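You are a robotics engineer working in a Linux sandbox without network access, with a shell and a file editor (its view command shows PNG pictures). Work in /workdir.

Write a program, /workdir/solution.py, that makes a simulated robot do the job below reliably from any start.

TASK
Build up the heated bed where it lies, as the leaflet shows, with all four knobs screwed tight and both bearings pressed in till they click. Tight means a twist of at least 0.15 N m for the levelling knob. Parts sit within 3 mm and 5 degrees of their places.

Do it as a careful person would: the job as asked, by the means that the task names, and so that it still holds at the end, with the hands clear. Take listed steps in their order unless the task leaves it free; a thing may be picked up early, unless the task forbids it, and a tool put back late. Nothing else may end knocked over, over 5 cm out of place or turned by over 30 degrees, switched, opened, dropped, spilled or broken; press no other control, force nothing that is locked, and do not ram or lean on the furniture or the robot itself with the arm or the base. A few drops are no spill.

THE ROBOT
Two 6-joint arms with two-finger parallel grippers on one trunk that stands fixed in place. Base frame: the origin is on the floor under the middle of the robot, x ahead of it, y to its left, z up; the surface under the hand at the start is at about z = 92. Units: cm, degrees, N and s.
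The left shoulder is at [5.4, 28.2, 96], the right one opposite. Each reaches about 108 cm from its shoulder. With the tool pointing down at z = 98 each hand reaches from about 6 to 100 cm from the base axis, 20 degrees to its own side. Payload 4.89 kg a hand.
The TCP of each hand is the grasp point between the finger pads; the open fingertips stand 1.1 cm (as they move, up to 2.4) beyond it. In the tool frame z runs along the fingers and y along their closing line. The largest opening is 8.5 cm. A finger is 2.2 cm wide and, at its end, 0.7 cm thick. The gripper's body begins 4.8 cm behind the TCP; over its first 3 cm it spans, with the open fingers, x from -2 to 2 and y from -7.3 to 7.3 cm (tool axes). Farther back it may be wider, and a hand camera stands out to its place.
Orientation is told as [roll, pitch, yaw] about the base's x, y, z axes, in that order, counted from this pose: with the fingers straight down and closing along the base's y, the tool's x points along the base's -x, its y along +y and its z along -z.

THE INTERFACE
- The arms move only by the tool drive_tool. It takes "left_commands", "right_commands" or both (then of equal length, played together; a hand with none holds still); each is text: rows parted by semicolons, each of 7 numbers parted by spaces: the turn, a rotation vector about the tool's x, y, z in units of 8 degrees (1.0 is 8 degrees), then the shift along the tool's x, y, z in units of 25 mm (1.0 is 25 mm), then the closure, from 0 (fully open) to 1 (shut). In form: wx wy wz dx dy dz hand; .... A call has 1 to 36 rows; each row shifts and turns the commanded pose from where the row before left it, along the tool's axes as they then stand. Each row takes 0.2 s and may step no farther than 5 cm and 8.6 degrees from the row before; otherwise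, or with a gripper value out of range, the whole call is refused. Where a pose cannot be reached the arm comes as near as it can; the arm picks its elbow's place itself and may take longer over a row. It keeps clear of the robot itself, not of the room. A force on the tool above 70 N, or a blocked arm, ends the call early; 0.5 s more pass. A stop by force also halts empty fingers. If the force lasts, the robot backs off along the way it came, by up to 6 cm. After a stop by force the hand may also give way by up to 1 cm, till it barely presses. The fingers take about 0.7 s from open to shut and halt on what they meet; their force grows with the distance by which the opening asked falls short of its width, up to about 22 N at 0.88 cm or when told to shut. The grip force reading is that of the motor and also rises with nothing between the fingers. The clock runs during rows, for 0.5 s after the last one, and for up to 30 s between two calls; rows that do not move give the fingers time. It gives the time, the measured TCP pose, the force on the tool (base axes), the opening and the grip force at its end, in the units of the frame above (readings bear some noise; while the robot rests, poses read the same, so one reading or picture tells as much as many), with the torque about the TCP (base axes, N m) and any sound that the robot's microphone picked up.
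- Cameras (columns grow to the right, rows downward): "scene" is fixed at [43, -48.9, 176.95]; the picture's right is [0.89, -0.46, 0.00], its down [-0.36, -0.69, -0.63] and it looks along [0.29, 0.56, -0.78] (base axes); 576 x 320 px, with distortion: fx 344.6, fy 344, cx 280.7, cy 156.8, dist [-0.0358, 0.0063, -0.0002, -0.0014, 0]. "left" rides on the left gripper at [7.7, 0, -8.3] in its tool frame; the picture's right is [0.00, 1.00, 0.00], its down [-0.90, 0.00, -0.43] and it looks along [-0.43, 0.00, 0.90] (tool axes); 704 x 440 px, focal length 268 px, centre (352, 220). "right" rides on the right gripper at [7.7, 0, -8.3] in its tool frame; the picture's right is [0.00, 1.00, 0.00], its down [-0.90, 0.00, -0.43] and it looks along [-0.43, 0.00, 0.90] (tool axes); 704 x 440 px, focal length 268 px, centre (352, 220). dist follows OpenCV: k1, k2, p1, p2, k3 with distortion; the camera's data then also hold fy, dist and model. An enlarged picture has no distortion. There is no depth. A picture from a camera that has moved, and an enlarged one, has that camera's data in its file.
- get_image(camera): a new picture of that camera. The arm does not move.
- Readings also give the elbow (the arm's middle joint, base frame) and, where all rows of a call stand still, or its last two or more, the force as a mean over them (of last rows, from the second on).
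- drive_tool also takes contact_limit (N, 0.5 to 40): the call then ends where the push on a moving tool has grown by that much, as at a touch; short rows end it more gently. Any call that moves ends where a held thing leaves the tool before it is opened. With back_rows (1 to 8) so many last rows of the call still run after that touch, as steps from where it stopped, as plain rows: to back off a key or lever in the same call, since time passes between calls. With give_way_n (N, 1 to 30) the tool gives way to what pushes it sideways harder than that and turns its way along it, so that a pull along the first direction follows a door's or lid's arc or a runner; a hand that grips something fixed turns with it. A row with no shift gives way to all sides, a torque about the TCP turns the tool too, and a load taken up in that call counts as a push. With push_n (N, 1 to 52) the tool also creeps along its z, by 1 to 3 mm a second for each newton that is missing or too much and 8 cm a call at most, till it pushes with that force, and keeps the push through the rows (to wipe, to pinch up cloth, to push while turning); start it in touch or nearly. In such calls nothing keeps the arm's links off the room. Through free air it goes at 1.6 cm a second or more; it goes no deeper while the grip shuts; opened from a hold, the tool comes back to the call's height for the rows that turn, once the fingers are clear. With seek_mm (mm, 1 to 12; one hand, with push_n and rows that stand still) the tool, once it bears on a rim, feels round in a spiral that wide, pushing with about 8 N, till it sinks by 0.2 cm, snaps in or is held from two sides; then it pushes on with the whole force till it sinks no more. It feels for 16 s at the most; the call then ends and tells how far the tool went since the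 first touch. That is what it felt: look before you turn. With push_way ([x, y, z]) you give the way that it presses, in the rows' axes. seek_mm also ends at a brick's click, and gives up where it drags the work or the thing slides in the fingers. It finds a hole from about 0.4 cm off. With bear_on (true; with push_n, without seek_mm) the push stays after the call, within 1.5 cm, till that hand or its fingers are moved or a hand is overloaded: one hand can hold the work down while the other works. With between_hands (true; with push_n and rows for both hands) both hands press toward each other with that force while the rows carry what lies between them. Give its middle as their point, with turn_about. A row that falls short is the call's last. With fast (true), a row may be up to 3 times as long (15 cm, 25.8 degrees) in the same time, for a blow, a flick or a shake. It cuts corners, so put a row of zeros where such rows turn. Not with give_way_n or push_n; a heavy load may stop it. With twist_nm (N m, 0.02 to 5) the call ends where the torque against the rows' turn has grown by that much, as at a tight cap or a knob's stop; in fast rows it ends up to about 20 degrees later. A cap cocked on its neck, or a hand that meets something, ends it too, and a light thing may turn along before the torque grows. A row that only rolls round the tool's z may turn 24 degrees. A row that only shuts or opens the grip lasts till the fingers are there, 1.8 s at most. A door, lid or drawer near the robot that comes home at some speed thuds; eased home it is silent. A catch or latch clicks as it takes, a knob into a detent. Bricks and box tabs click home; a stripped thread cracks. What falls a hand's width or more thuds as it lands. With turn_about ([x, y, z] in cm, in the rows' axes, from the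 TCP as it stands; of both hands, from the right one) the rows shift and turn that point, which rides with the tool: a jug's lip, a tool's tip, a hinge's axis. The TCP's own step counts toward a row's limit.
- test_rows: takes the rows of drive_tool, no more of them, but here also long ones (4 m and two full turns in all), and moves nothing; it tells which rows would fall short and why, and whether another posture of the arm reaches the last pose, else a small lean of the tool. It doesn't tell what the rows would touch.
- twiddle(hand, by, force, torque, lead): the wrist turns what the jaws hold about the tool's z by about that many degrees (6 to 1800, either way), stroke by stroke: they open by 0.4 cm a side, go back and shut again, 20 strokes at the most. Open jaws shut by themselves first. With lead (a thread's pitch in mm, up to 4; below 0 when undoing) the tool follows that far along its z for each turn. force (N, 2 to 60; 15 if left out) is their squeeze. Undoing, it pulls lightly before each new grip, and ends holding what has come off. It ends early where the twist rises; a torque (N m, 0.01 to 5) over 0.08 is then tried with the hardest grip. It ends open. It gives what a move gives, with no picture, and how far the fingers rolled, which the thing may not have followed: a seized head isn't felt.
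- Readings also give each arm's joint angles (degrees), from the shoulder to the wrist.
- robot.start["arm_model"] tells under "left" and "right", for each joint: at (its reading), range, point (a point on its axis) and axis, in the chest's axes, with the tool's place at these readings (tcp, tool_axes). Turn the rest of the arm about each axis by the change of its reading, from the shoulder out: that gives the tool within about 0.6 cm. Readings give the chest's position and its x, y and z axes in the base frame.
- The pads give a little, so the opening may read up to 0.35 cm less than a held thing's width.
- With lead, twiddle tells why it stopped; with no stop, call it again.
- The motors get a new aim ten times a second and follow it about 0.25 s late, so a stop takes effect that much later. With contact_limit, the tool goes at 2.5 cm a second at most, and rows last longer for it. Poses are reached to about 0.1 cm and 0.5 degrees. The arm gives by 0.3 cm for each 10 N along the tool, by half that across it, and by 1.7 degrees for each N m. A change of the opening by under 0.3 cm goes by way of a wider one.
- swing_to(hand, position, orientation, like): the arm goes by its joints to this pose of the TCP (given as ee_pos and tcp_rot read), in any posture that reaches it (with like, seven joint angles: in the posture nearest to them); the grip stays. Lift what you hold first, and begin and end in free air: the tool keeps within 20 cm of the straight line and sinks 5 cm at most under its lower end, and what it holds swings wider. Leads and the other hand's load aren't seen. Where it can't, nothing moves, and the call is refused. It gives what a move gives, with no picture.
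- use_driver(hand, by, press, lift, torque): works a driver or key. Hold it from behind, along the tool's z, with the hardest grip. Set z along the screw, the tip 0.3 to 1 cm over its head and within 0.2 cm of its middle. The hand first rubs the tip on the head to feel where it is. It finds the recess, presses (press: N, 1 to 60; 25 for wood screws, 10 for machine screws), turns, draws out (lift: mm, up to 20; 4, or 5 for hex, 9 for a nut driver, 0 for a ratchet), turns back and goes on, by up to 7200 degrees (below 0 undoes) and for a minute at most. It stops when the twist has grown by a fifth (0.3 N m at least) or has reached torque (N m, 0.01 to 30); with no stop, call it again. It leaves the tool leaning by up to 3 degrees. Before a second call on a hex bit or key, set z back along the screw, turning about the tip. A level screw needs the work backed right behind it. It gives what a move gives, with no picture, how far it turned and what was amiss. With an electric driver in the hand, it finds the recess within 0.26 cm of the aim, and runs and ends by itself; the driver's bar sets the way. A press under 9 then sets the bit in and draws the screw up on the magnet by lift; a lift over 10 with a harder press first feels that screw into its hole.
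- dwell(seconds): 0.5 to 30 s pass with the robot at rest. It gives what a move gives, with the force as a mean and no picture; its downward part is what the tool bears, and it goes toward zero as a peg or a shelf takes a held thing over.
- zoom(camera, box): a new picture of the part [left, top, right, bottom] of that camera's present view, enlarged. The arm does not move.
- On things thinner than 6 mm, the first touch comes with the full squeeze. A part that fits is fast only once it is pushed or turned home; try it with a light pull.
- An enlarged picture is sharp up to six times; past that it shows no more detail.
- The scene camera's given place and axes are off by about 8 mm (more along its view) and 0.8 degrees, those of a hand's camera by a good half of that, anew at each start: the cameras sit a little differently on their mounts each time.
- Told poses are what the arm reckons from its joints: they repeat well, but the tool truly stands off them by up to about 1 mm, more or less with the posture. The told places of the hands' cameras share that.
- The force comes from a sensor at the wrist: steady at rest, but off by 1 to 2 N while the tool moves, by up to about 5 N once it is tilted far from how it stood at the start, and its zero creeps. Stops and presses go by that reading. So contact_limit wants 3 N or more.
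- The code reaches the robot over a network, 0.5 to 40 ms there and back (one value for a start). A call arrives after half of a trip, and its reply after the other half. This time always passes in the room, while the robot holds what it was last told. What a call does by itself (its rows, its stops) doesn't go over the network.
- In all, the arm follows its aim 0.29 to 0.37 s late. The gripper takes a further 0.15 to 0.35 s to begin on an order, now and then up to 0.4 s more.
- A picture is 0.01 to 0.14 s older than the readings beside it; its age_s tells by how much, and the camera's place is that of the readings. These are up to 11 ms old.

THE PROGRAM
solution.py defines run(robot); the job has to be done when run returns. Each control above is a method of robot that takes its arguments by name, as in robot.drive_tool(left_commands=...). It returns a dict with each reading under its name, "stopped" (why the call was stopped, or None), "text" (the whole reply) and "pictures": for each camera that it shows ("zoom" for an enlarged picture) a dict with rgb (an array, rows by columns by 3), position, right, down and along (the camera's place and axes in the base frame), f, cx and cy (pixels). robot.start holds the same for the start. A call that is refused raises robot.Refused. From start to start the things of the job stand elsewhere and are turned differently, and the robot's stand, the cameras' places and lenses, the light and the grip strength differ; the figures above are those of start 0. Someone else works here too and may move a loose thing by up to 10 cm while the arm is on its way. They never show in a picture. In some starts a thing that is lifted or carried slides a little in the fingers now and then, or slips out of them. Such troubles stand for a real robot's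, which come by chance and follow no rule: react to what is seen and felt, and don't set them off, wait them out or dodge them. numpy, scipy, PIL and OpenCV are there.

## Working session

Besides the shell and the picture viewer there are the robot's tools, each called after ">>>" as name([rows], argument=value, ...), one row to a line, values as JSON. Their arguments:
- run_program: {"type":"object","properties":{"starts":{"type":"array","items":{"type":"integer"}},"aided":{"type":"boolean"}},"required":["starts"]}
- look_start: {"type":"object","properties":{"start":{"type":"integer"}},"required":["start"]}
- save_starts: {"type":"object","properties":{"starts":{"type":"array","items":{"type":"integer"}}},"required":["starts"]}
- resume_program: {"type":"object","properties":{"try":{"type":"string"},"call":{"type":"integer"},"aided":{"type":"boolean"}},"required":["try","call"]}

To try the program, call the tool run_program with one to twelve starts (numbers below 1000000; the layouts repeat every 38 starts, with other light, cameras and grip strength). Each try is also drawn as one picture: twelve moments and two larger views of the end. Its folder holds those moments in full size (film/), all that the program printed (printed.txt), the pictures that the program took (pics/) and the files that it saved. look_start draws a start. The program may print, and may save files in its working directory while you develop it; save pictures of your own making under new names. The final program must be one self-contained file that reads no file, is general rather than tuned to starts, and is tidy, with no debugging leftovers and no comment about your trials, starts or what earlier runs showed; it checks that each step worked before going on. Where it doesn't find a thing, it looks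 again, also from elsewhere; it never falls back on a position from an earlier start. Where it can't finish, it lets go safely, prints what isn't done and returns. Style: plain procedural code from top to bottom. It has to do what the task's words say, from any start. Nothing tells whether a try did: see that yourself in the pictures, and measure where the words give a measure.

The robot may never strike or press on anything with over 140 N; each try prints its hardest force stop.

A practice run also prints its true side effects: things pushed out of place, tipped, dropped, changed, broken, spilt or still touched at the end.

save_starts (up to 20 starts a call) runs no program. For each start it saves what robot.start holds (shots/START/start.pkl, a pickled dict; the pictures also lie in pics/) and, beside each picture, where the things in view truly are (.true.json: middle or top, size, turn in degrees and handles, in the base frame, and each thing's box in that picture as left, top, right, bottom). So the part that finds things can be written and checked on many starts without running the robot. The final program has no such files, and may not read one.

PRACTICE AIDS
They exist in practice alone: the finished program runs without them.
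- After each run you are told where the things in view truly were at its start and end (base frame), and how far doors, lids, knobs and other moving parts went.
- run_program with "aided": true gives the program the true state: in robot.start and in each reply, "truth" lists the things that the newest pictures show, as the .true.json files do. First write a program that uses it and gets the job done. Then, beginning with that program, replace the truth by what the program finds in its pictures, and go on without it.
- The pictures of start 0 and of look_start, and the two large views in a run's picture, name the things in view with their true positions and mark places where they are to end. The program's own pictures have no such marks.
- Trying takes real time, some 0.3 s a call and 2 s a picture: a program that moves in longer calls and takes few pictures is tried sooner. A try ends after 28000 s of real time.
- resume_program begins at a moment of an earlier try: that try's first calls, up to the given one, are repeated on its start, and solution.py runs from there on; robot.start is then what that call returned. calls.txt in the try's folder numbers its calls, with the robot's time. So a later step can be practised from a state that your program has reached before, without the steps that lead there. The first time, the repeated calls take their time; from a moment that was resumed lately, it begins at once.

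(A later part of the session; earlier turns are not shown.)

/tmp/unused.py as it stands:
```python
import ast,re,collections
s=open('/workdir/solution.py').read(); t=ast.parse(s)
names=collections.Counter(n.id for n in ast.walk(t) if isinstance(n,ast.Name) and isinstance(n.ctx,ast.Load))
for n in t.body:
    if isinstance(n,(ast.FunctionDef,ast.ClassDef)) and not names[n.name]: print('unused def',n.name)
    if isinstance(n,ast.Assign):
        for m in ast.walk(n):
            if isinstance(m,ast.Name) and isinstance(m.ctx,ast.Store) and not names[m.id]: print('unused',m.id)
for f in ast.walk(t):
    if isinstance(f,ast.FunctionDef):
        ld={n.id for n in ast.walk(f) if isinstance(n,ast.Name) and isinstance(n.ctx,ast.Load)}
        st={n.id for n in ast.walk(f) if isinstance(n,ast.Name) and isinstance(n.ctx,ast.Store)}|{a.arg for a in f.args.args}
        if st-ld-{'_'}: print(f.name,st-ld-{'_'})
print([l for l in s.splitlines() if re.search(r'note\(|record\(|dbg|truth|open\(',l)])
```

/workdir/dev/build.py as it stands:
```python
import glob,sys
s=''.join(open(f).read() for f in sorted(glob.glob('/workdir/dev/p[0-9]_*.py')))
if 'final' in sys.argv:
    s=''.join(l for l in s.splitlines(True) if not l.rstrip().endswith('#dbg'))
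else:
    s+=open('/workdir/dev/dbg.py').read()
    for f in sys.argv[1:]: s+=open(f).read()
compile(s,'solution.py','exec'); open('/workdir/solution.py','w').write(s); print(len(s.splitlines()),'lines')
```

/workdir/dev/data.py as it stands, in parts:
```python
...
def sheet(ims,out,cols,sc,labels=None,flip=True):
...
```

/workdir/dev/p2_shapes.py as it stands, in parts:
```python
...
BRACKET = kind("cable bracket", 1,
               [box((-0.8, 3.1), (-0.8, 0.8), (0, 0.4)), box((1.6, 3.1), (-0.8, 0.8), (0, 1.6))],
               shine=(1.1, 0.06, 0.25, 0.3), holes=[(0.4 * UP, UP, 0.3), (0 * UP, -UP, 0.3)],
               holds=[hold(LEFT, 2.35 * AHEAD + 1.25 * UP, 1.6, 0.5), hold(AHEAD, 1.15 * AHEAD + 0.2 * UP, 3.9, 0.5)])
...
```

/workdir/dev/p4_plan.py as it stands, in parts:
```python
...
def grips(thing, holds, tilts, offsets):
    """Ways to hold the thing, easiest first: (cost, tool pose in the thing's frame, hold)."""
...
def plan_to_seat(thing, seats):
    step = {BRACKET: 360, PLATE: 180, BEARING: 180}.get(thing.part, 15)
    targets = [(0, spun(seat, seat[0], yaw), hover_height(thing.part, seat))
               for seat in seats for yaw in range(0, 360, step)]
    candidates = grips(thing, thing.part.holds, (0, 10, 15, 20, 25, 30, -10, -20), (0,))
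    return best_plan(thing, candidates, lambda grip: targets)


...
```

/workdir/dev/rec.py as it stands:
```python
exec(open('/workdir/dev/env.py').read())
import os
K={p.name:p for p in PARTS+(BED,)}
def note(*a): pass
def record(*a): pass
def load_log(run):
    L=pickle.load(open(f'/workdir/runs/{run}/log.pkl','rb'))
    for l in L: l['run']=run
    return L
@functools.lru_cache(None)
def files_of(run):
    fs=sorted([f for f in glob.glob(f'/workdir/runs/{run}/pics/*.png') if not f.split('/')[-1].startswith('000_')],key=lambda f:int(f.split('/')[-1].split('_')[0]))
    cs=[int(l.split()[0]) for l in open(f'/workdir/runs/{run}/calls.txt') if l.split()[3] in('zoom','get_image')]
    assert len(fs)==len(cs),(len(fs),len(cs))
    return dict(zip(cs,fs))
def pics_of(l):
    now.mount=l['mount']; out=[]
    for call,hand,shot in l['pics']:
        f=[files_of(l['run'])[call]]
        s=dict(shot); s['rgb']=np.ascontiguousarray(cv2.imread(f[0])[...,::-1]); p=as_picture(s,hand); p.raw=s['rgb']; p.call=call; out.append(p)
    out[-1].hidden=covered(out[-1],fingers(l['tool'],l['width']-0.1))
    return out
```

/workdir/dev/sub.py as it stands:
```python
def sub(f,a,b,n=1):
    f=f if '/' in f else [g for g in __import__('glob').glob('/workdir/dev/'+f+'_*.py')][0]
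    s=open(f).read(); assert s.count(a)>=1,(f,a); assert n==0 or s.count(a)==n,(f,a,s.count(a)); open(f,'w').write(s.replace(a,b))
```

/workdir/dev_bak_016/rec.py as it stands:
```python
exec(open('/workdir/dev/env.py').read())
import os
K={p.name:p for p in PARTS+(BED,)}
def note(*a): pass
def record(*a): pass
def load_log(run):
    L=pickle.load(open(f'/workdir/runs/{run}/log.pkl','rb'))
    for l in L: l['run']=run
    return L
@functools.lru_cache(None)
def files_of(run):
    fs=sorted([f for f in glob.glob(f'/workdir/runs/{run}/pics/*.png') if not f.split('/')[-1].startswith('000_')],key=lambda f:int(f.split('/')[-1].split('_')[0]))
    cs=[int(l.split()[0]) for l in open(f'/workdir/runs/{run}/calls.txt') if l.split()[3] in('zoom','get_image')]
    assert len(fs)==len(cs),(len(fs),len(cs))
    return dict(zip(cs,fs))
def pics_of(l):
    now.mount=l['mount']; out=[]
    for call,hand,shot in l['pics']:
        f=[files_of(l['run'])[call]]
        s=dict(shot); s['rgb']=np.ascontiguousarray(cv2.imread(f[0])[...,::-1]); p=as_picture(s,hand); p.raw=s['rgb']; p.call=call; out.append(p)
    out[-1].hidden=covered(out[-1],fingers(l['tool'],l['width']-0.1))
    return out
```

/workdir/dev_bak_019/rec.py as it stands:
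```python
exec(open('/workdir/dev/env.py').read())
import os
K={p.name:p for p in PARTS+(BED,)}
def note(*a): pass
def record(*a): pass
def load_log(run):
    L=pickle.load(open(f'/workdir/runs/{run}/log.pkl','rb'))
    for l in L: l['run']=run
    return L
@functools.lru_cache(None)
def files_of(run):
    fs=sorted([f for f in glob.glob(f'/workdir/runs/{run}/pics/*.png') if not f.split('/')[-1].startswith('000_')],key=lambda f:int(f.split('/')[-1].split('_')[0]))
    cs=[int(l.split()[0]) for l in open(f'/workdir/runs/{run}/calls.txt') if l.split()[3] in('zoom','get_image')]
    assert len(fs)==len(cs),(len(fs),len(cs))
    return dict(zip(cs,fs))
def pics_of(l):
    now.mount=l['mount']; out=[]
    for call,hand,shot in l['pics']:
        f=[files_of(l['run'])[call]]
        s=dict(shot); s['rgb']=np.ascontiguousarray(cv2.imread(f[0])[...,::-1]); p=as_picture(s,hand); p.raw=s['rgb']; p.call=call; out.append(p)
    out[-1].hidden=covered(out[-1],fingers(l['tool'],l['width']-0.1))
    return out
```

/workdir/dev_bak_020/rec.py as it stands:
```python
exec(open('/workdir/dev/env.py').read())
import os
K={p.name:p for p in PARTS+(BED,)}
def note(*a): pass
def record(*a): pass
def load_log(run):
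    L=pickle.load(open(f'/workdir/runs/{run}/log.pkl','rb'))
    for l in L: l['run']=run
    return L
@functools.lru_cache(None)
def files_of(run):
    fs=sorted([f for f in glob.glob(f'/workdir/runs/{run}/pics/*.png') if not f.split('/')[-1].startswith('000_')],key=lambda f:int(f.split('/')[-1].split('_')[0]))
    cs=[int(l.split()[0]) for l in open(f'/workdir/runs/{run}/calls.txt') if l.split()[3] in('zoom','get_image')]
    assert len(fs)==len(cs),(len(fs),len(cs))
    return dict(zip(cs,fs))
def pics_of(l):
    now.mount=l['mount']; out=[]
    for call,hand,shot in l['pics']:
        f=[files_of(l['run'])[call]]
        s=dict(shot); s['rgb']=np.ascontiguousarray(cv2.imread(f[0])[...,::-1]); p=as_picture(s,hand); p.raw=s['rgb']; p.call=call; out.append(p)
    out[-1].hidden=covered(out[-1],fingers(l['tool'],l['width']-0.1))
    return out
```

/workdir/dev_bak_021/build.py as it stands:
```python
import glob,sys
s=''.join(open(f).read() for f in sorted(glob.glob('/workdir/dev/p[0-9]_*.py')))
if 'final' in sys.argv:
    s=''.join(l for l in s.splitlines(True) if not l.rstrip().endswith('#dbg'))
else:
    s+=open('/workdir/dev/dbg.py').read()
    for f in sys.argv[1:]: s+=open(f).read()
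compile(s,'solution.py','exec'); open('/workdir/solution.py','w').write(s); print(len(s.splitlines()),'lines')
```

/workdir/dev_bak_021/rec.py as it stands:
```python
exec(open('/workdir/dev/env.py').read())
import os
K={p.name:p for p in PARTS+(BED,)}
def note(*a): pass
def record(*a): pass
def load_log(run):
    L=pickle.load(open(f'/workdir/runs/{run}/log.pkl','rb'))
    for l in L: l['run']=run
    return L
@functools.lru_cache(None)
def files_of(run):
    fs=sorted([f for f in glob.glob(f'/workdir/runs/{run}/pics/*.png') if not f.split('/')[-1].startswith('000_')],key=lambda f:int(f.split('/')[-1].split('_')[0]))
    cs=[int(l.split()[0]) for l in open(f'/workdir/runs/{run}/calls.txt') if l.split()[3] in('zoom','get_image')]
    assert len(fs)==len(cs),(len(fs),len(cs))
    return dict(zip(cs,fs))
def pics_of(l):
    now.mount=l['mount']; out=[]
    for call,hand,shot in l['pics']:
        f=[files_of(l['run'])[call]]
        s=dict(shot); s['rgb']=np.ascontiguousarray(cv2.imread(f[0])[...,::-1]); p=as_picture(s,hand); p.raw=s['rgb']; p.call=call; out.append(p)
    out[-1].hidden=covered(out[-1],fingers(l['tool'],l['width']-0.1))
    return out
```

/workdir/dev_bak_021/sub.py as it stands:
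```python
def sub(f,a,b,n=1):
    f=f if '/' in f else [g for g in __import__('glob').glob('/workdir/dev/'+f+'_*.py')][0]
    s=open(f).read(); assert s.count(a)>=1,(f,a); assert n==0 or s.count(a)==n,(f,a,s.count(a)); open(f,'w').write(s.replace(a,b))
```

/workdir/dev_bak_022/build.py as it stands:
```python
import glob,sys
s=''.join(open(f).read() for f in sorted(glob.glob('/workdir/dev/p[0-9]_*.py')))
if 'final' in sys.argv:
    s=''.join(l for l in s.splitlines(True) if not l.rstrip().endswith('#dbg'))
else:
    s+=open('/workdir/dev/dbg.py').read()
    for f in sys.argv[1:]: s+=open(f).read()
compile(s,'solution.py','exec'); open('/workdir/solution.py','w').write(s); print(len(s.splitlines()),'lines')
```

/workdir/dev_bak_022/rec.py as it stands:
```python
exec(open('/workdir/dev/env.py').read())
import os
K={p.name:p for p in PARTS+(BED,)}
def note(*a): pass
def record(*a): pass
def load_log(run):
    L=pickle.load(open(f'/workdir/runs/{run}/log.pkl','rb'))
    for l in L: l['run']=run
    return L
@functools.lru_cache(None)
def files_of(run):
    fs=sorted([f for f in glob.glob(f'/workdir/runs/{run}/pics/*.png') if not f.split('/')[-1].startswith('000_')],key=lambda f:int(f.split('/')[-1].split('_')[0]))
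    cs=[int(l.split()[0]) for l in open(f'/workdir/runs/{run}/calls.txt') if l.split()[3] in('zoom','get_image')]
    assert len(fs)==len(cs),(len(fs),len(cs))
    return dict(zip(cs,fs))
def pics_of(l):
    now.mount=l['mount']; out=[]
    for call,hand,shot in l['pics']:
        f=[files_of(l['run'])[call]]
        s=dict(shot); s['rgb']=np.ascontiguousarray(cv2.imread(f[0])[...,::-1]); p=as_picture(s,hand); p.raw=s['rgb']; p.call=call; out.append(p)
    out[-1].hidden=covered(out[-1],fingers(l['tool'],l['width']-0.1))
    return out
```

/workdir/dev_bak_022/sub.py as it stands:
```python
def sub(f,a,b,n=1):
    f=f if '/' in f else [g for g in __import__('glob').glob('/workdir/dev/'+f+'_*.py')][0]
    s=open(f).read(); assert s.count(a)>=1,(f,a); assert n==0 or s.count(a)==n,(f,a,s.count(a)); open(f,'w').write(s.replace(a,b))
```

```bash
cd /workdir; cat > /tmp/e2.py <<'E'
exec(open('dev/sub.py').read())
sub('p4', '''    candidates = grips(thing, thing.part.holds, (0, 10, 15, 20, 25, 30, -10, -20), (0,))
''', '''    holds = BRACKET.holds[:1] if thing.part is BRACKET else thing.part.holds  # its thin end gives too little grip
    candidates = grips(thing, holds, (0, 10, 15, 20, 25, 30, -10, -20), (0,))
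''')
E
python /tmp/e2.py; timeout 560 python dev/t_plan.py | cut -c1-150
```

```text
0 ca:~L0(2.3)L0(0.7) sh:R25(4.1) lo:R0(0.2) L0(0.5) R25(3.8) ca:L0(0.0) le:L0(0.1)[l0:330] L0(0.1)[l0:324] L0(0.1)[l0:330] R15(1.3)[l0:330] li:L0(0.0)
1 ca:~L15(4.8)L15(3.3) sh:R20(3.3) lo:L0(0.0) R0(0.0) R10(1.4) ca:L10(1.4) le:R0(0.1)[r0:330] R10(0.8)[l0:330] R15(1.4)[l30:84] R25(3.8)[r30:84] li:L0
2 ca:~R0(1.0)L15(2.3) sh:R25(4.5) lo:L0(0.0) R0(0.0) R15(2.1) ca:L0(0.8) le:R0(0.1)[r0:330] R10(0.9)[l0:330] R15(2.2)[l30:84] L30(4.9)[l20:78] li:L0(0
3 ca:~L20>-60/10(15.7)L0(0.1) sh:L0(0.6) lo:L0(0.0) R0(0.0) R0(0.2) ca:L0>-4/0(0.2) le:R0(0.1)[r0:330] L0(0.1)[l0:330] R0(0.3)[r0:330] R10(0.8)[l0:330
4 ca:L20(4.0) sh:R15(2.6) lo:R0(0.0) R10(0.7) ~R25>-55/10(11.4)L0(0.0) ca:R0(1.7) le:~L10>-28/0(2.1)R0(0.1)[l0:330] R0(0.1)[r0:330] R10(0.8)[r20:78] ~
5 ca:~L0>21/0(1.1)L10(2.3) sh:R10(0.9) lo:R0(0.0) R0(0.0) R0(0.1) ca:L0(1.1) le:R0(0.1)[l0:330] R0(0.1)[l0:330] R0(0.2)[r0:330] R10(0.9)[r20:108] li:L
6 ca:L10(1.4) sh:R15(1.6) lo:R0(0.0) R0(0.0) R10(0.7) ca:L0(0.1) le:R0(0.1)[l0:330] R0(0.1)[r0:330] R10(0.8)[r0:330] R15(1.7)[l0:330] li:L0(0.0) L10(1
7 ca:L0(2.0) sh:R0(0.3) lo:L0(0.0) ~R20>-60/10(10.2)R0(0.0) R0(0.0) ca:L0(0.1) le:R0(0.1)[l0:324] R0(0.1)[l0:330] R0(0.1)[r0:330] R0(0.3)[l0:330] li:L
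8 ca:L15(4.7) sh:L10(1.6) lo:L0(0.0) R0(0.0) R15(1.9) ca:L10(2.2) le:R0(0.1)[r0:330] R10(0.8)[l0:330] R15(1.4)[l30:84] R25(3.8)[r30:84] li:L0(0.7) L15
9 ca:~L20>-60/10(16.2)L10(1.4) sh:L10(0.8) lo:L15(2.0) ~L20>-60/10(10.2)R0(0.0) R10(0.7) ca:L0(0.5) le:R0(0.1)[l0:330] R0(0.1)[r0:330] R10(0.8)[r0:330
10 ca:~L0(2.4)L15(2.6) sh:L15(1.6) lo:L0(0.0) L0(0.0) R15(2.1) ca:L0(1.1) le:~R10>-23/0(1.7)R0(0.1)[r0:330] R10(0.9)[l0:330] L10(0.8)[l20:78] R20(2.7)
11 ca:L0(0.0) sh:L0(0.1) lo:L0(0.0) R0(0.0) R0(0.0) ca:L0(0.1) le:R0(0.1)[l0:324] R0(0.1)[r0:330] R0(0.1)[l0:330] R0(0.1)[l0:324] li:L0(0.1) L0(0.1)  
12 ca:L0(0.3) sh:~R20(3.4)L0(0.0) lo:L10(1.2) L0(0.0) L10(1.2) ca:L0(0.7) le:L0(0.1)[l0:324] ~R0>-15/0(0.8)L0(0.1)[l0:330] R0(0.3)[r0:330] R20(3.2)[l0
13 ca:L0(0.4) sh:R25(3.9) lo:L0(0.0) ~R0>9/90(24.1)R0(0.0) R0(0.0) ca:L0(0.1) le:R10(0.8)[l0:330] R0(0.1)[r0:330] R0(0.1)[r0:330] R10(0.8)[l0:330] li:
14 ca:L0(2.6) sh:L0(0.4) lo:L0(0.0) L0(0.0) R0(0.5) ca:L0>-2/0(0.7) le:L0(0.1)[l0:330] R0(0.1)[r0:330] R0(0.3)[r0:330] R10(1.4)[l0:330] li:L0(0.0) L0(
15 ca:L10(2.4) sh:L10(0.7) lo:R0(0.0) R0(0.0) ~R0>9/90(24.8)R0(0.1) ca:L0(0.7) le:~L10>-25/0(1.8)L0(0.1)[l0:324] L0(0.1)[l0:330] ~R0>-13/0(0.3)R0(0.1)
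16 ca:L10(3.2) sh:L10(1.3) lo:L0(0.0) R0(0.0) R10(0.7) ca:L0(0.1) le:R0(0.1)[l0:330] R0(0.1)[r0:330] R25(3.8)[l0:330] R10(0.8)[r0:330] li:L0(0.0) L10(
17 ca:~L20>-60/10(16.7)L0(0.1) sh:L0(0.0) lo:R0(0.0) R25(3.9) R0(0.0) ca:L0(0.1) le:~R10>-29/0(2.2)R0(0.1)[l0:330] R0(0.1)[r0:330] R0(0.1)[r0:330] R10
18 ca:R0(0.5) sh:R0(0.0) lo:L0(0.0) L0(0.0) R0(0.0) ca:L0(0.1) le:L0(0.1)[r0:330] ~R10>-23/0(1.7)L0(0.1)[l0:324] R0(0.1)[l0:324] R0(0.1)[l0:330] li:L0
19 ca:L0(1.1) sh:L0(0.1) lo:R0(0.0) R0(0.0) R0(0.0) ca:L0(0.1) le:L0(0.1)[l0:324] R0(0.1)[l0:330] R15(2.0)[l0:330] R0(0.1)[r0:330] li:L0(0.1) L0(0.4) 
20 ca:L0(2.6) sh:L0(0.3) lo:L0(0.0) R0(0.0) R10(0.7) ca:L0(0.0) le:~L10>-28/0(2.1)L0(0.1)[l0:324] L0(0.1)[l0:330] L0(0.1)[r0:330] R0(0.1)[r0:330] li:L
21 ca:~L10(3.4)L10(1.7) sh:L10(0.8) lo:L0(0.0) R0(0.0) R10(0.7) ca:L0(0.1) le:R0(0.1)[l0:330] L0(0.1)[r0:330] ~R0>-18/0(1.3)R10(0.8)[r0:330] R15(2.2)[
22 ca:L25(4.6) sh:L20(2.5) lo:~R30>-50/10(10.4)R0(0.0) R0(0.0) R10(0.7) ca:L10(2.3) le:R0(0.8)[l0:330] R15(1.3)[r0:330] R10(0.8)[r20:78] ~R10>-27/0(2.
23 ca:~R0>17/0(1.7)L0(0.1) sh:R10(0.8) lo:R0(0.0) ~R20>-60/10(10.1)L0(0.0) R0(0.0) ca:L0(0.1) le:L0(0.1)[l0:324] ~R0>-18/0(1.4)L0(0.1)[r0:330] R0(0.1)
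24 ca:~L0(3.1)L0(0.4) sh:L0(0.0) lo:R0(0.0) R0(0.2) ~R20>-60/10(10.1)L0(0.0) ca:L0(0.0) le:L0(0.1)[l0:330] L0(0.1)[r0:330] ~R0>29/10(4.1)L0(0.1)[r0:33
25 ca:L0(1.9) sh:L0(0.0) lo:R0(0.0) L0(0.7) R10(1.4) ca:L0(0.1) le:R0(0.1)[l0:330] L10(0.8)[l0:330] R10(0.8)[l0:324] L10(0.8)[l0:330] li:L0(0.0) L0(0.
26 ca:L10(1.4) sh:L10(0.8) lo:R0(0.0) R0(0.0) R30(5.9) ca:L0(0.0) le:R0(0.1)[l0:330] R0(0.1)[r0:330] R10(0.8)[r0:330] R15(1.7)[l0:330] li:L0(0.0) L10(
27 ca:R10(2.7) sh:R10(1.3) lo:R0(0.0) R0(0.0) ~R20>-60/10(11.3)L0(0.0) ca:L0(0.1) le:R0(0.1)[l0:330] R0(0.1)[r0:330] R0(0.1)[r0:330] R10(0.8)[l0:330] 
28 ca:R10(2.8) sh:L0(0.0) lo:~R20>-60/10(10.2)L0(0.0) R0(0.0) R0(0.0) ca:L0(0.5) le:R0(0.1)[r0:330] R0(0.1)[r0:330] R0(0.1)[l0:324] ~R0>16/0(1.6)L0(0.
29 ca:L0(0.4) sh:L0(0.0) lo:L0(0.0) L0(0.0) L10(0.7) ca:L0(0.8) le:~L10>-30/0(2.2)L0(0.1)[l0:330] R15(1.3)[l0:324] R0(0.1)[l0:330] R15(1.3)[l0:330] li
30 ca:L10(1.4) sh:~R25>-55/10(9.9)L10(0.7) lo:L0(0.0) L0(0.0) R25(4.2) ca:L0(0.0) le:L0(0.1)[l0:324] L0(0.1)[l0:330] R30(4.6)[l20:96] ~R15(2.3)L10(0.8
31 ca:L10(1.5) sh:R15(1.6) lo:L0(0.0) R0(0.0) R10(0.7) ca:L0(0.6) le:R0(0.1)[l0:330] R0(0.1)[r0:330] ~R-15>18/0(2.3)R10(0.8)[r0:330] R15(1.7)[l0:330] 
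32 ca:L0(0.9) sh:L0(0.0) lo:L0(0.0) L0(0.0) R0(0.0) ca:L0(0.5) le:R0(0.1)[r0:330] R20(2.6)[r0:330] R0(0.1)[l0:324] ~R-10>29/0(2.9)L0(0.1)[l0:324] li:L
33 ca:L0(0.0) sh:L0(0.0) lo:R0(0.0) R0(0.0) R0(0.0) ca:L0(0.0) le:L0(0.1)[l0:324] L0(0.1)[r0:330] R0(0.1)[l0:330] R0(0.1)[l0:324] li:L0(0.0) L0(0.0)  
34 ca:L10(1.5) sh:L10(0.7) lo:L0(0.0) R0(0.7) ~R20>-60/10(11.1)R10(0.7) ca:L0(0.0) le:L0(0.1)[r0:330] R0(0.6)[r0:330] R10(0.8)[l20:108] L15(1.6)[l0:33
35 ca:L10(4.6) sh:R20(3.2) lo:L0(0.0) R20(3.0) R0(0.0) ca:L0(0.0) le:L0(0.1)[r0:330] L0(0.1)[r0:330] R10(0.8)[l20:108] L15(1.9)[l0:330] li:L0(0.0) L0(
36 ca:L0(0.2) sh:L0(0.0) lo:L0(0.2) R0(0.0) R0(0.0) ca:L0(0.0) le:L0(0.1)[l0:324] R0(0.1)[r0:330] L0(0.1)[l0:324] R15(2.0)[l0:330] li:L0(0.0) L0(0.0) 
37 ca:L10(1.7) sh:R15(1.6) lo:R0(0.0) R0(0.0) R10(0.7) ca:L0(0.1) le:~R0>-16/0(0.8)R0(0.1)[l0:330] R0(0.1)[r0:330] ~R5>32/10(5.0)R10(0.8)[r0:330] ~R-1
```

```bash
cd /workdir; cat > /tmp/q4.py <<'E'
exec(open('/workdir/dev/rec.py').read())
import sys
run=sys.argv[1]; a,b=int(sys.argv[2]),int(sys.argv[3])
L=[l.split() for l in open(f'/workdir/runs/{run}/calls.txt')]
print(' '.join(f"{l[0]}{l[3][0]}" for l in L if a<=int(l[0])<=b))
F=files_of(run); cs=[c for c in sorted(F) if a<=c<=b][:20]
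sheet([np.ascontiguousarray(cv2.imread(F[c])[...,::-1]) for c in cs],'tmp_a.png',4,0.42,[str(c) for c in cs])
E
python /tmp/q4.py 024_start332 52 135
```

```text
52d 53z 54d 55z 56d 57z 58d 59z 60d 61z 62d 63d 64z 65d 66z 67d 68g 69z 70d 71z 72d 73z 74d 75z 76d 77z 78d 79z 80d 81d 82d 83d 84d 85d 86d 87d 88d 89d 90d 91z 92d 93z 94d 95g 96z 97z 98z 99z 100z 101z 102z 103z 104z 105z 106z 107z 108z 109z 110z 111z 112z 113z 114z 115z 116d 117g 118z 119d 120z 121d 122z 123d 124z 125d 126z 127d 128z 129d 130d 131d 132d 133d 134d 135d
```

View /workdir/tmp_a.png

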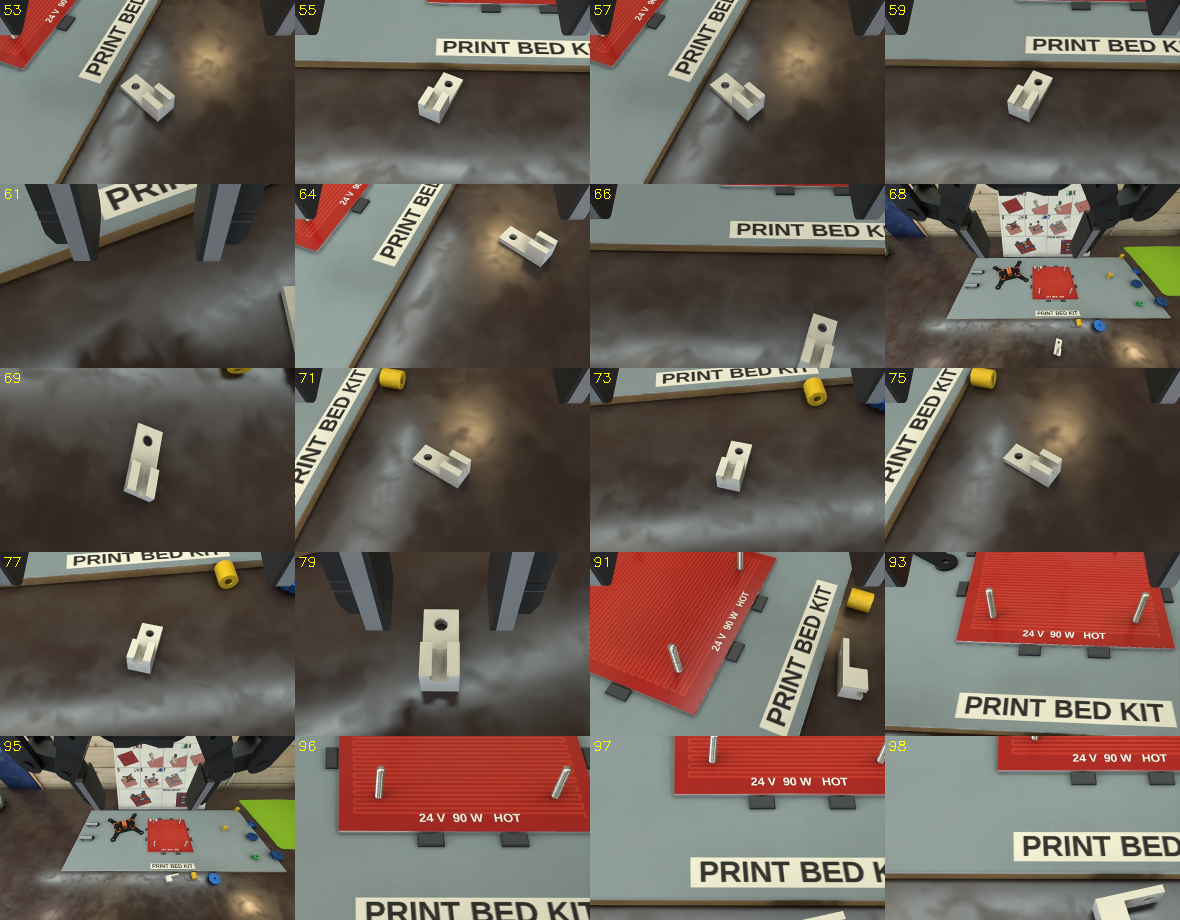

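```bash
cd /workdir; python dev/build.py final; awk 'length>120{print FILENAME": "FNR": "length}' solution.py; python /tmp/unused.py; cp solution.py final_v3.py; diff final_v2.py final_v3.py
```

```text
1712 lines
[]
872c872,873
<     candidates = grips(thing, thing.part.holds, (0, 10, 15, 20, 25, 30, -10, -20), (0,))
---
>     holds = BRACKET.holds[:1] if thing.part is BRACKET else thing.part.holds  # its thin end gives too little grip
>     candidates = grips(thing, holds, (0, 10, 15, 20, 25, 30, -10, -20), (0,))
```

>>> run_program(starts=[366,340,341,342,343,344,345,346,347,348,349,350])

```text
start 366: the program ran to its end; ended at 1184 s after 723 calls; force stops 0; side effects: none; picture: runs/025_start366/film.png
truly, at the start (base frame, cm): cable bracket middle [84.3, 47.4, 92.8], turned 93.0 degrees; short spacer middle [56.8, 8.5, 92.7], turned 137.0 degrees; long spacer middle [77.3, -4.2, 93.8], turned 56.0 degrees; long spacer middle [73.6, -16.8, 93.8], turned -58.0 degrees; long spacer middle [58.5, -23.2, 92.8], turned 86.0 degrees; carriage plate middle [77.3, 29.0, 93.9], turned -86.0 degrees; levelling knob middle [54.7, 23.0, 92.7], turned -92.0 degrees; levelling knob middle [89.5, -21.3, 93.2], turned 52.0 degrees; levelling knob middle [60.7, -19.2, 93.6], turned 174.0 degrees; levelling knob middle [82.1, -21.4, 93.6], turned -96.0 degrees; linear bearing middle [72.2, 41.0, 93.6], turned -90.0 degrees; linear bearing middle [79.2, 41.0, 93.6], turned -90.0 degrees; heated bed middle [74.3, 10.0, 94.5], turned -90.0 degrees; bed kit board middle [74.3, 10.0, 92.6], turned -90.0 degrees
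truly, at the end (base frame, cm): cable bracket middle [81.1, 15.3, 94.0], turned -91.0 degrees; short spacer middle [79.9, 15.4, 94.3], turned 157.0 degrees; long spacer middle [68.7, 4.6, 94.1], turned 65.0 degrees; long spacer middle [68.9, 15.6, 94.1], turned -46.0 degrees; long spacer middle [79.6, 4.4, 94.1], turned -126.0 degrees; carriage plate middle [74.3, 10.0, 96.0], turned -92.0 degrees; levelling knob middle [79.9, 15.4, 96.0], turned -158.0 degrees; levelling knob middle [79.7, 4.4, 96.0], turned 69.0 degrees; levelling knob middle [68.9, 15.6, 96.0], turned -169.0 degrees; levelling knob middle [68.7, 4.6, 96.0], turned -114.0 degrees; linear bearing middle [77.4, 9.9, 96.1], turned -92.0 degrees; linear bearing middle [71.2, 10.1, 96.1], turned -92.0 degrees
Setback: the long spacer is not in the fingers.
The bed is built up: four knobs tight, both bearings clicked in.

start 340: the program ran to its end; ended at 1083 s after 644 calls; force stops 0; side effects: none; picture: runs/025_start340/film.png
truly, at the start (base frame, cm): cable bracket middle [58.3, 37.0, 93.7], turned -121.0 degrees; short spacer middle [59.0, 12.1, 93.6], turned 133.0 degrees; long spacer middle [71.8, -19.7, 93.8], turned -109.0 degrees; long spacer middle [81.2, 0.7, 93.8], turned -34.0 degrees; long spacer middle [53.2, -13.2, 92.9], turned 112.0 degrees; carriage plate middle [74.9, 26.8, 93.9], turned 80.0 degrees; levelling knob middle [94.6, -17.0, 92.7], turned -33.0 degrees; levelling knob middle [68.8, -5.0, 93.6], turned -2.0 degrees; levelling knob middle [57.5, -3.0, 93.6], turned -175.0 degrees; levelling knob middle [51.2, -3.4, 92.7], turned -167.0 degrees; linear bearing middle [67.2, 41.0, 93.6], turned -90.0 degrees; linear bearing middle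 [74.2, 41.0, 93.6], turned -90.0 degrees; heated bed middle [69.3, 10.0, 94.5], turned -90.0 degrees; bed kit board middle [69.3, 10.0, 92.6], turned -90.0 degrees
truly, at the end (base frame, cm): cable bracket middle [76.0, 15.4, 94.0], turned -92.0 degrees; short spacer middle [74.9, 15.4, 94.3], turned 133.0 degrees; long spacer middle [74.6, 4.3, 94.1], turned -92.0 degrees; long spacer middle [63.9, 15.7, 94.1], turned -32.0 degrees; long spacer middle [63.6, 4.6, 94.1], turned 142.0 degrees; carriage plate middle [69.3, 10.1, 96.0], turned 88.0 degrees; levelling knob middle [74.6, 4.4, 96.0], turned -100.0 degrees; levelling knob middle [74.9, 15.4, 96.0], turned -51.0 degrees; levelling knob middle [63.9, 15.6, 96.0], turned 175.0 degrees; levelling knob middle [63.6, 4.6, 96.0], turned 166.0 degrees; linear bearing middle [72.4, 10.0, 96.1], turned -92.0 degrees; linear bearing middle [66.2, 10.1, 96.1], turned -92.0 degrees
The bed is built up: four knobs tight, both bearings clicked in.

start 341: the program ran to its end; ended at 1162 s after 701 calls; force stops 0; side effects: none; picture: runs/025_start341/film.png
truly, at the start (base frame, cm): cable bracket middle [61.7, 14.6, 92.8], turned -44.0 degrees; short spacer middle [91.1, -13.6, 93.6], turned 20.0 degrees; long spacer middle [79.6, -22.8, 93.8], turned 112.0 degrees; long spacer middle [62.7, -13.4, 92.9], turned -173.0 degrees; long spacer middle [60.7, -17.1, 92.9], turned -111.0 degrees; carriage plate middle [82.3, 19.0, 93.9], turned -86.0 degrees; levelling knob middle [63.7, -27.5, 92.9], turned 137.0 degrees; levelling knob middle [85.0, -30.5, 93.6], turned 5.0 degrees; levelling knob middle [67.2, -35.8, 93.2], turned -68.0 degrees; levelling knob middle [94.5, -33.5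, 93.2], turned -95.0 degrees; linear bearing middle [77.2, 31.0, 93.6], turned -90.0 degrees; linear bearing middle [84.2, 31.0, 93.6], turned -90.0 degrees; heated bed middle [79.3, 0.0, 94.5], turned -90.0 degrees
truly, at the end (base frame, cm): cable bracket middle [86.1, 5.3, 94.0], turned -92.0 degrees; short spacer middle [85.0, 5.3, 94.3], turned 18.0 degrees; long spacer middle [73.9, 5.6, 94.1], turned 143.0 degrees; long spacer middle [73.7, -5.4, 94.1], turned -166.0 degrees; long spacer middle [84.6, -5.6, 94.1], turned -111.0 degrees; carriage plate middle [79.4, 0.0, 96.0], turned -91.0 degrees; levelling knob middle [73.9, 5.6, 96.0], turned 143.0 degrees; levelling knob middle [73.7, -5.4, 96.0], turned -14.0 degrees; levelling knob middle [84.9, 5.4, 96.0], turned 60.0 degrees; levelling knob middle [84.7, -5.6, 96.0], turned -105.0 degrees; linear bearing middle [76.3, 0.1, 96.1], turned -92.0 degrees; linear bearing middle [82.5, -0.1, 96.1], turned -92.0 degrees
The bed is built up: four knobs tight, both bearings clicked in.

start 342: the program ran to its end; ended at 1215 s after 705 calls; force stops 0; side effects: none; picture: runs/025_start342/film.png
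truly, at the start (base frame, cm): cable bracket middle [68.0, 42.3, 93.7], turned 107.0 degrees; short spacer middle [87.4, -21.7, 93.6], turned 119.0 degrees; long spacer middle [82.2, -2.2, 93.8], turned -17.0 degrees; long spacer middle [78.2, -5.9, 93.8], turned -29.0 degrees; long spacer middle [102.2, -22.0, 92.9], turned -150.0 degrees; carriage plate middle [82.3, 29.0, 93.9], turned -86.0 degrees; levelling knob middle [66.7, 9.7, 93.6], turned -54.0 degrees; levelling knob middle [70.4, -29.1, 92.7], turned 60.0 degrees; levelling knob middle [67.3, -6.6, 93.6], turned -53.0 degrees; levelling knob middle [66.0, 1.8, 93.6], turned -140.0 degrees; linear bearing middle [77.2, 41.0, 93.6], turned -90.0 degrees; linear bearing middle [84.2, 41.0, 93.6], turned -90.0 degrees
truly, at the end (base frame, cm): cable bracket middle [86.1, 15.3, 94.0], turned -91.0 degrees; short spacer middle [84.9, 15.3, 94.3], turned 115.0 degrees; long spacer middle [73.6, 4.6, 94.1], turned -7.0 degrees; long spacer middle [73.9, 15.6, 94.1], turned -19.0 degrees; long spacer middle [84.6, 4.3, 94.1], turned -139.0 degrees; carriage plate middle [79.4, 9.9, 96.0], turned -92.0 degrees; levelling knob middle [73.9, 15.6, 96.0], turned -79.0 degrees; levelling knob middle [84.7, 4.3, 96.0], turned 51.0 degrees; levelling knob middle [73.7, 4.6, 96.0], turned -96.0 degrees; levelling knob middle [84.9, 15.3, 96.0], turned 159.0 degrees; linear bearing middle [82.5, 9.9, 96.1], turned -91.0 degrees; linear bearing middle [76.3, 10.0, 96.1], turned -92.0 degrees
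Setback: the short spacer has moved.
Setback: the linear bearing is not in the fingers.
The bed is built up: four knobs tight, both bearings clicked in.

start 343: the program ran to its end; ended at 1552 s after 1000 calls; force stops 0; side effects: none; picture: runs/025_start343/film.png
truly, at the start (base frame, cm): cable bracket middle [96.0, 8.0, 93.7], turned 71.0 degrees; short spacer middle [79.4, -27.6, 93.6], turned 47.0 degrees; long spacer middle [71.3, -6.2, 93.8], turned -143.0 degrees; long spacer middle [70.8, -34.2, 93.8], turned 71.0 degrees; long spacer middle [65.9, -21.0, 92.9], turned 162.0 degrees; carriage plate middle [71.2, 19.2, 93.9], turned -77.0 degrees; levelling knob middle [70.2, -40.6, 92.7], turned 135.0 degrees; levelling knob middle [81.9, -19.2, 93.6], turned -168.0 degrees; levelling knob middle [72.4, -18.8, 93.6], turned 68.0 degrees; levelling knob middle [86.7, -32.4, 93.6], turned 76.0 degrees; linear bearing middle [82.2, 31.0, 93.6], turned -90.0 degrees; linear bearing middle [89.2, 31.0, 93.6], turned -90.0 degrees
truly, at the end (base frame, cm): cable bracket middle [91.1, 5.3, 94.0], turned -92.0 degrees; short spacer middle [90.0, 5.3, 94.3], turned 58.0 degrees; long spacer middle [78.9, 5.6, 94.1], turned -129.0 degrees; long spacer middle [89.6, -5.7, 94.1], turned 92.0 degrees; long spacer middle [78.6, -5.4, 94.1], turned 171.0 degrees; carriage plate middle [84.3, 0.0, 96.0], turned -92.0 degrees; levelling knob middle [89.9, 5.3, 96.0], turned 165.0 degrees; levelling knob middle [78.6, -5.4, 96.0], turned 168.0 degrees; levelling knob middle [78.9, 5.6, 96.0], turned 67.0 degrees; levelling knob middle [89.6, -5.7, 96.0], turned 90.0 degrees; linear bearing middle [81.2, 0.1, 96.1], turned -91.0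 degrees; linear bearing middle [87.4, -0.1, 96.1], turned -91.0 degrees
Setback: the cable bracket is not in the fingers.
Setback: the levelling knob is not in the fingers.
The bed is built up: four knobs tight, both bearings clicked in.

start 344: the program ran to its end; ended at 1397 s after 923 calls; force stops 0; side effects: none; picture: runs/025_start344/film.png
truly, at the start (base frame, cm): cable bracket middle [80.1, -9.1, 93.7], turned 21.0 degrees; short spacer middle [96.7, -22.3, 93.6], turned -23.0 degrees; long spacer middle [84.8, -11.8, 93.8], turned 115.0 degrees; long spacer middle [72.9, 8.8, 93.8], turned 22.0 degrees; long spacer middle [70.9, -20.9, 93.8], turned 161.0 degrees; carriage plate middle [86.0, 22.4, 93.9], turned 82.0 degrees; levelling knob middle [69.9, -26.2, 93.6], turned -149.0 degrees; levelling knob middle [73.3, -13.4, 93.6], turned 159.0 degrees; levelling knob middle [86.2, -27.1, 93.6], turned -26.0 degrees; levelling knob middle [71.5, -34.6, 92.7], turned 164.0 degrees; linear bearing middle [82.2, 36.0, 93.6], turned -90.0 degrees; linear bearing middle [89.2, 36.0, 93.6], turned -90.0 degrees
truly, at the end (base frame, cm): cable bracket middle [91.2, 10.2, 94.0], turned -91.0 degrees; short spacer middle [90.0, 10.2, 94.3], turned -20.0 degrees; long spacer middle [78.6, -0.5, 94.1], turned 118.0 degrees; long spacer middle [79.0, 10.5, 94.1], turned 22.0 degrees; long spacer middle [89.6, -0.8, 94.1], turned 170.0 degrees; carriage plate middle [84.3, 4.8, 96.0], turned 88.0 degrees; levelling knob middle [90.0, 10.2, 96.0], turned 177.0 degrees; levelling knob middle [78.7, -0.5, 96.0], turned 109.0 degrees; levelling knob middle [79.0, 10.5, 96.0], turned -17.0 degrees; levelling knob middle [89.7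, -0.7, 96.0], turned 163.0 degrees; linear bearing middle [81.2, 4.9, 96.1], turned -91.0 degrees; linear bearing middle [87.4, 4.7, 96.1], turned -91.0 degrees
The bed is built up: four knobs tight, both bearings clicked in.

start 345: the program ran to its end; ended at 1141 s after 689 calls; force stops 0; side effects: none; picture: runs/025_start345/film.png
truly, at the start (base frame, cm): cable bracket middle [58.3, 8.3, 92.8], turned 179.0 degrees; short spacer middle [74.7, -11.2, 93.6], turned -34.0 degrees; long spacer middle [87.7, -23.2, 93.8], turned -71.0 degrees; long spacer middle [70.3, -5.3, 93.8], turned 103.0 degrees; long spacer middle [57.9, -12.7, 92.9], turned 125.0 degrees; carriage plate middle [59.7, 30.1, 93.9], turned -133.0 degrees; levelling knob middle [68.5, -19.8, 93.6], turned -67.0 degrees; levelling knob middle [81.1, -3.4, 93.6], turned -58.0 degrees; levelling knob middle [62.8, -9.0, 93.6], turned 7.0 degrees; levelling knob middle [75.0, -20.5, 93.6], turned -40.0 degrees; linear bearing middle [72.2, 41.0, 93.6], turned -90.0 degrees; linear bearing middle [79.2, 41.0, 93.6], turned -90.0 degrees
truly, at the end (base frame, cm): cable bracket middle [81.1, 15.3, 94.0], turned -92.0 degrees; short spacer middle [80.0, 15.3, 94.3], turned -13.0 degrees; long spacer middle [69.0, 15.6, 94.1], turned -47.0 degrees; long spacer middle [68.6, 4.6, 94.1], turned 105.0 degrees; long spacer middle [79.6, 4.4, 94.1], turned 108.0 degrees; carriage plate middle [74.3, 9.9, 96.0], turned -92.0 degrees; levelling knob middle [79.9, 15.3, 96.0], turned -111.0 degrees; levelling knob middle [68.7, 4.6, 96.0], turned -111.0 degrees; levelling knob middle [68.9, 15.6, 96.0], turned 0.0 degrees; levelling knob middle [79.7, 4.3, 96.0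], turned -49.0 degrees; linear bearing middle [77.4, 9.9, 96.1], turned -92.0 degrees; linear bearing middle [71.2, 10.0, 96.1], turned -92.0 degrees
The bed is built up: four knobs tight, both bearings clicked in.

start 346: the program ran to its end; ended at 1455 s after 971 calls; force stops 0; side effects: none; picture: runs/025_start346/film.png
truly, at the start (base frame, cm): cable bracket middle [66.6, -3.0, 92.8], turned -99.0 degrees; short spacer middle [91.5, -16.1, 93.6], turned -175.0 degrees; long spacer middle [75.1, -41.6, 92.8], turned 0.0 degrees; long spacer middle [68.2, -28.9, 92.9], turned 19.0 degrees; long spacer middle [95.3, -36.9, 93.8], turned -5.0 degrees; carriage plate middle [70.5, 15.7, 93.9], turned -118.0 degrees; levelling knob middle [69.1, 2.4, 93.3], turned -71.0 degrees; levelling knob middle [76.5, -23.1, 93.6], turned -78.0 degrees; levelling knob middle [68.0, -21.0, 92.7], turned -151.0 degrees; levelling knob middle [84.3, -41.0, 92.9], turned -17.0 degrees; linear bearing middle [82.2, 26.0, 93.6], turned -90.0 degrees; linear bearing middle [89.2, 26.0, 93.6], turned -90.0 degrees
truly, at the end (base frame, cm): cable bracket middle [91.0, 0.4, 94.0], turned -91.0 degrees; short spacer middle [89.8, 0.4, 94.3], turned -179.0 degrees; long spacer middle [89.6, -10.6, 94.1], turned 71.0 degrees; long spacer middle [78.7, -10.4, 94.1], turned 36.0 degrees; long spacer middle [78.9, 0.6, 94.1], turned 7.0 degrees; carriage plate middle [84.3, -5.0, 96.0], turned -91.0 degrees; levelling knob middle [78.9, 0.6, 96.0], turned -87.0 degrees; levelling knob middle [78.7, -10.4, 96.0], turned -111.0 degrees; levelling knob middle [89.7, -10.6, 96.0], turned -152.0 degrees; levelling knob middle [89.9, 0.4, 96.0], turned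 40.0 degrees; linear bearing middle [81.2, -5.0, 96.1], turned -91.0 degrees; linear bearing middle [87.4, -5.1, 96.1], turned -91.0 degrees
Setback: the long spacer is not in the fingers.
Setback: the levelling knob is not in the fingers.
The bed is built up: four knobs tight, both bearings clicked in.

start 347: the program ran to its end; ended at 1349 s after 932 calls; force stops 0; side effects: none; picture: runs/025_start347/film.png
truly, at the start (base frame, cm): cable bracket middle [81.4, 30.9, 93.5], turned -15.0 degrees; short spacer middle [68.0, -29.2, 93.6], turned -111.0 degrees; long spacer middle [89.0, -26.8, 93.8], turned -130.0 degrees; long spacer middle [90.9, -37.0, 93.8], turned 76.0 degrees; long spacer middle [67.9, -44.2, 92.9], turned 12.0 degrees; carriage plate middle [82.3, 14.0, 93.9], turned -86.0 degrees; levelling knob middle [84.0, -38.6, 93.6], turned 162.0 degrees; levelling knob middle [65.5, -18.2, 93.6], turned -96.0 degrees; levelling knob middle [72.0, -17.4, 93.6], turned 0.0 degrees; levelling knob middle [79.2, -31.4, 93.6], turned 115.0 degrees; linear bearing middle [77.2, 26.0, 93.6], turned -90.0 degrees; linear bearing middle [84.2, 26.0, 93.6], turned -90.0 degrees
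truly, at the end (base frame, cm): cable bracket middle [85.9, 0.4, 94.0], turned -91.0 degrees; short spacer middle [84.7, 0.4, 94.3], turned -108.0 degrees; long spacer middle [73.5, -10.4, 94.1], turned -116.0 degrees; long spacer middle [73.7, 0.5, 94.1], turned 103.0 degrees; long spacer middle [84.6, -10.6, 94.1], turned 49.0 degrees; carriage plate middle [79.2, -5.0, 96.0], turned -91.0 degrees; levelling knob middle [84.8, 0.4, 96.0], turned -156.0 degrees; levelling knob middle [73.6, -10.5, 96.0], turned -134.0 degrees; levelling knob middle [73.8, 0.5, 96.0], turned -6.0 degrees; levelling knob middle [84.6, -10.6, 96.0], turned 117.0 degrees; linear bearing middle [76.1, -5.0, 96.1], turned -91.0 degrees; linear bearing middle [82.3, -5.1, 96.1], turned -91.0 degrees
The bed is built up: four knobs tight, both bearings clicked in.

start 348: the program ran to its end; ended at 1066 s after 639 calls; force stops 0; side effects: none; picture: runs/025_start348/film.png
truly, at the start (base frame, cm): cable bracket middle [65.5, -15.5, 93.7], turned -109.0 degrees; short spacer middle [80.3, -23.4, 93.6], turned 175.0 degrees; long spacer middle [91.4, -22.6, 93.8], turned 160.0 degrees; long spacer middle [84.3, -14.1, 93.8], turned 18.0 degrees; long spacer middle [76.0, -21.2, 93.8], turned -179.0 degrees; carriage plate middle [82.3, 19.0, 93.9], turned -86.0 degrees; levelling knob middle [77.1, -27.9, 93.6], turned 46.0 degrees; levelling knob middle [89.1, -34.6, 93.6], turned -114.0 degrees; levelling knob middle [68.1, -23.8, 93.6], turned -12.0 degrees; levelling knob middle [74.4, -39.1, 92.7], turned -77.0 degrees; linear bearing middle [77.2, 31.0, 93.6], turned -90.0 degrees; linear bearing middle [84.2, 31.0, 93.6], turned -90.0 degrees
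truly, at the end (base frame, cm): cable bracket middle [86.1, 5.4, 94.0], turned -93.0 degrees; short spacer middle [85.0, 5.3, 94.3], turned 168.0 degrees; long spacer middle [84.6, -5.6, 94.1], turned 172.0 degrees; long spacer middle [73.6, -5.4, 94.1], turned 27.0 degrees; long spacer middle [73.9, 5.7, 94.1], turned -153.0 degrees; carriage plate middle [79.3, 0.0, 96.0], turned -91.0 degrees; levelling knob middle [73.9, 5.6, 96.0], turned 38.0 degrees; levelling knob middle [84.7, -5.6, 96.0], turned -108.0 degrees; levelling knob middle [73.7, -5.4, 96.0], turned -44.0 degrees; levelling knob middle [84.9, 5.4, 96.0], turned -47.0 degrees; linear bearing middle [76.2, 0.1, 96.1], turned -91.0 degrees; linear bearing middle [82.4, 0.0, 96.1], turned -91.0 degrees
The bed is built up: four knobs tight, both bearings clicked in.

start 349: the program ran to its end; ended at 1170 s after 704 calls; force stops 0; side effects: none; picture: runs/025_start349/film.png
truly, at the start (base frame, cm): cable bracket middle [86.7, 13.3, 93.7], turned 6.0 degrees; short spacer middle [87.3, -22.0, 93.6], turned -5.0 degrees; long spacer middle [84.9, -36.4, 93.8], turned -142.0 degrees; long spacer middle [55.5, -2.6, 92.9], turned -49.0 degrees; long spacer middle [58.6, -6.9, 92.8], turned 92.0 degrees; carriage plate middle [77.3, 14.0, 93.9], turned -86.0 degrees; levelling knob middle [71.5, -39.5, 93.6], turned 68.0 degrees; levelling knob middle [81.4, -30.9, 93.6], turned 127.0 degrees; levelling knob middle [61.4, -32.3, 93.6], turned 56.0 degrees; levelling knob middle [76.7, -23.9, 93.6], turned 39.0 degrees; linear bearing middle [72.2, 26.0, 93.6], turned -90.0 degrees; linear bearing middle [79.2, 26.0, 93.6], turned -90.0 degrees; heated bed middle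 [74.3, -5.0, 94.5], turned -90.0 degrees; bed kit board middle [74.3, -5.0, 92.6], turned -90.0 degrees
truly, at the end (base frame, cm): cable bracket middle [81.0, 0.3, 94.0], turned -91.0 degrees; short spacer middle [79.9, 0.3, 94.3], turned -15.0 degrees; long spacer middle [68.9, 0.5, 94.1], turned -102.0 degrees; long spacer middle [79.6, -10.7, 94.1], turned -63.0 degrees; long spacer middle [68.6, -10.4, 94.1], turned 27.0 degrees; carriage plate middle [74.3, -5.0, 96.0], turned -92.0 degrees; levelling knob middle [79.9, 0.3, 96.0], turned 88.0 degrees; levelling knob middle [68.6, -10.4, 96.0], turned 110.0 degrees; levelling knob middle [79.6, -10.7, 96.0], turned 61.0 degrees; levelling knob middle [68.9, 0.6, 96.0], turned 38.0 degrees; linear bearing middle [71.2, -4.9, 96.1], turned -92.0 degrees; linear bearing middle [77.3, -5.1, 96.1], turned -92.0 degrees
The bed is built up: four knobs tight, both bearings clicked in.

start 350: the program ran to its end; ended at 1401 s after 922 calls; force stops 0; side effects: none; picture: runs/025_start350/film.png
truly, at the start (base frame, cm): cable bracket middle [65.4, 7.6, 92.8], turned 19.0 degrees; short spacer middle [71.0, 0.2, 93.6], turned 73.0 degrees; long spacer middle [67.7, -15.7, 92.9], turned -52.0 degrees; long spacer middle [74.5, 16.8, 93.8], turned 82.0 degrees; long spacer middle [96.4, -17.3, 93.8], turned -95.0 degrees; carriage plate middle [70.0, 25.8, 93.9], turned -179.0 degrees; levelling knob middle [66.3, -4.5, 92.7], turned -9.0 degrees; levelling knob middle [80.0, -33.1, 93.6], turned -180.0 degrees; levelling knob middle [92.9, -34.0, 93.6], turned -69.0 degrees; levelling knob middle [71.1, -26.6, 93.6], turned 107.0 degrees; linear bearing middle [82.2, 31.0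, 93.6], turned -90.0 degrees; linear bearing middle [89.2, 31.0, 93.6], turned -90.0 degrees
truly, at the end (base frame, cm): cable bracket middle [90.9, 5.5, 94.0], turned -91.0 degrees; short spacer middle [89.8, 5.5, 94.3], turned 99.0 degrees; long spacer middle [78.7, -5.3, 94.1], turned -49.0 degrees; long spacer middle [78.8, 5.7, 94.1], turned 67.0 degrees; long spacer middle [89.6, -5.5, 94.1], turned -92.0 degrees; carriage plate middle [84.3, 0.1, 96.0], turned -91.0 degrees; levelling knob middle [78.7, -5.3, 96.0], turned -52.0 degrees; levelling knob middle [89.7, -5.5, 96.0], turned -166.0 degrees; levelling knob middle [89.9, 5.5, 96.0], turned -42.0 degrees; levelling knob middle [78.9, 5.7, 96.0], turned 88.0 degrees; linear bearing middle [81.2, 0.1, 96.1], turned -91.0 degrees; linear bearing middle [87.4, 0.0, 96.1], turned -91.0 degrees
Setback: the cable bracket is not in the fingers.
The bed is built up: four knobs tight, both bearings clicked in.
```

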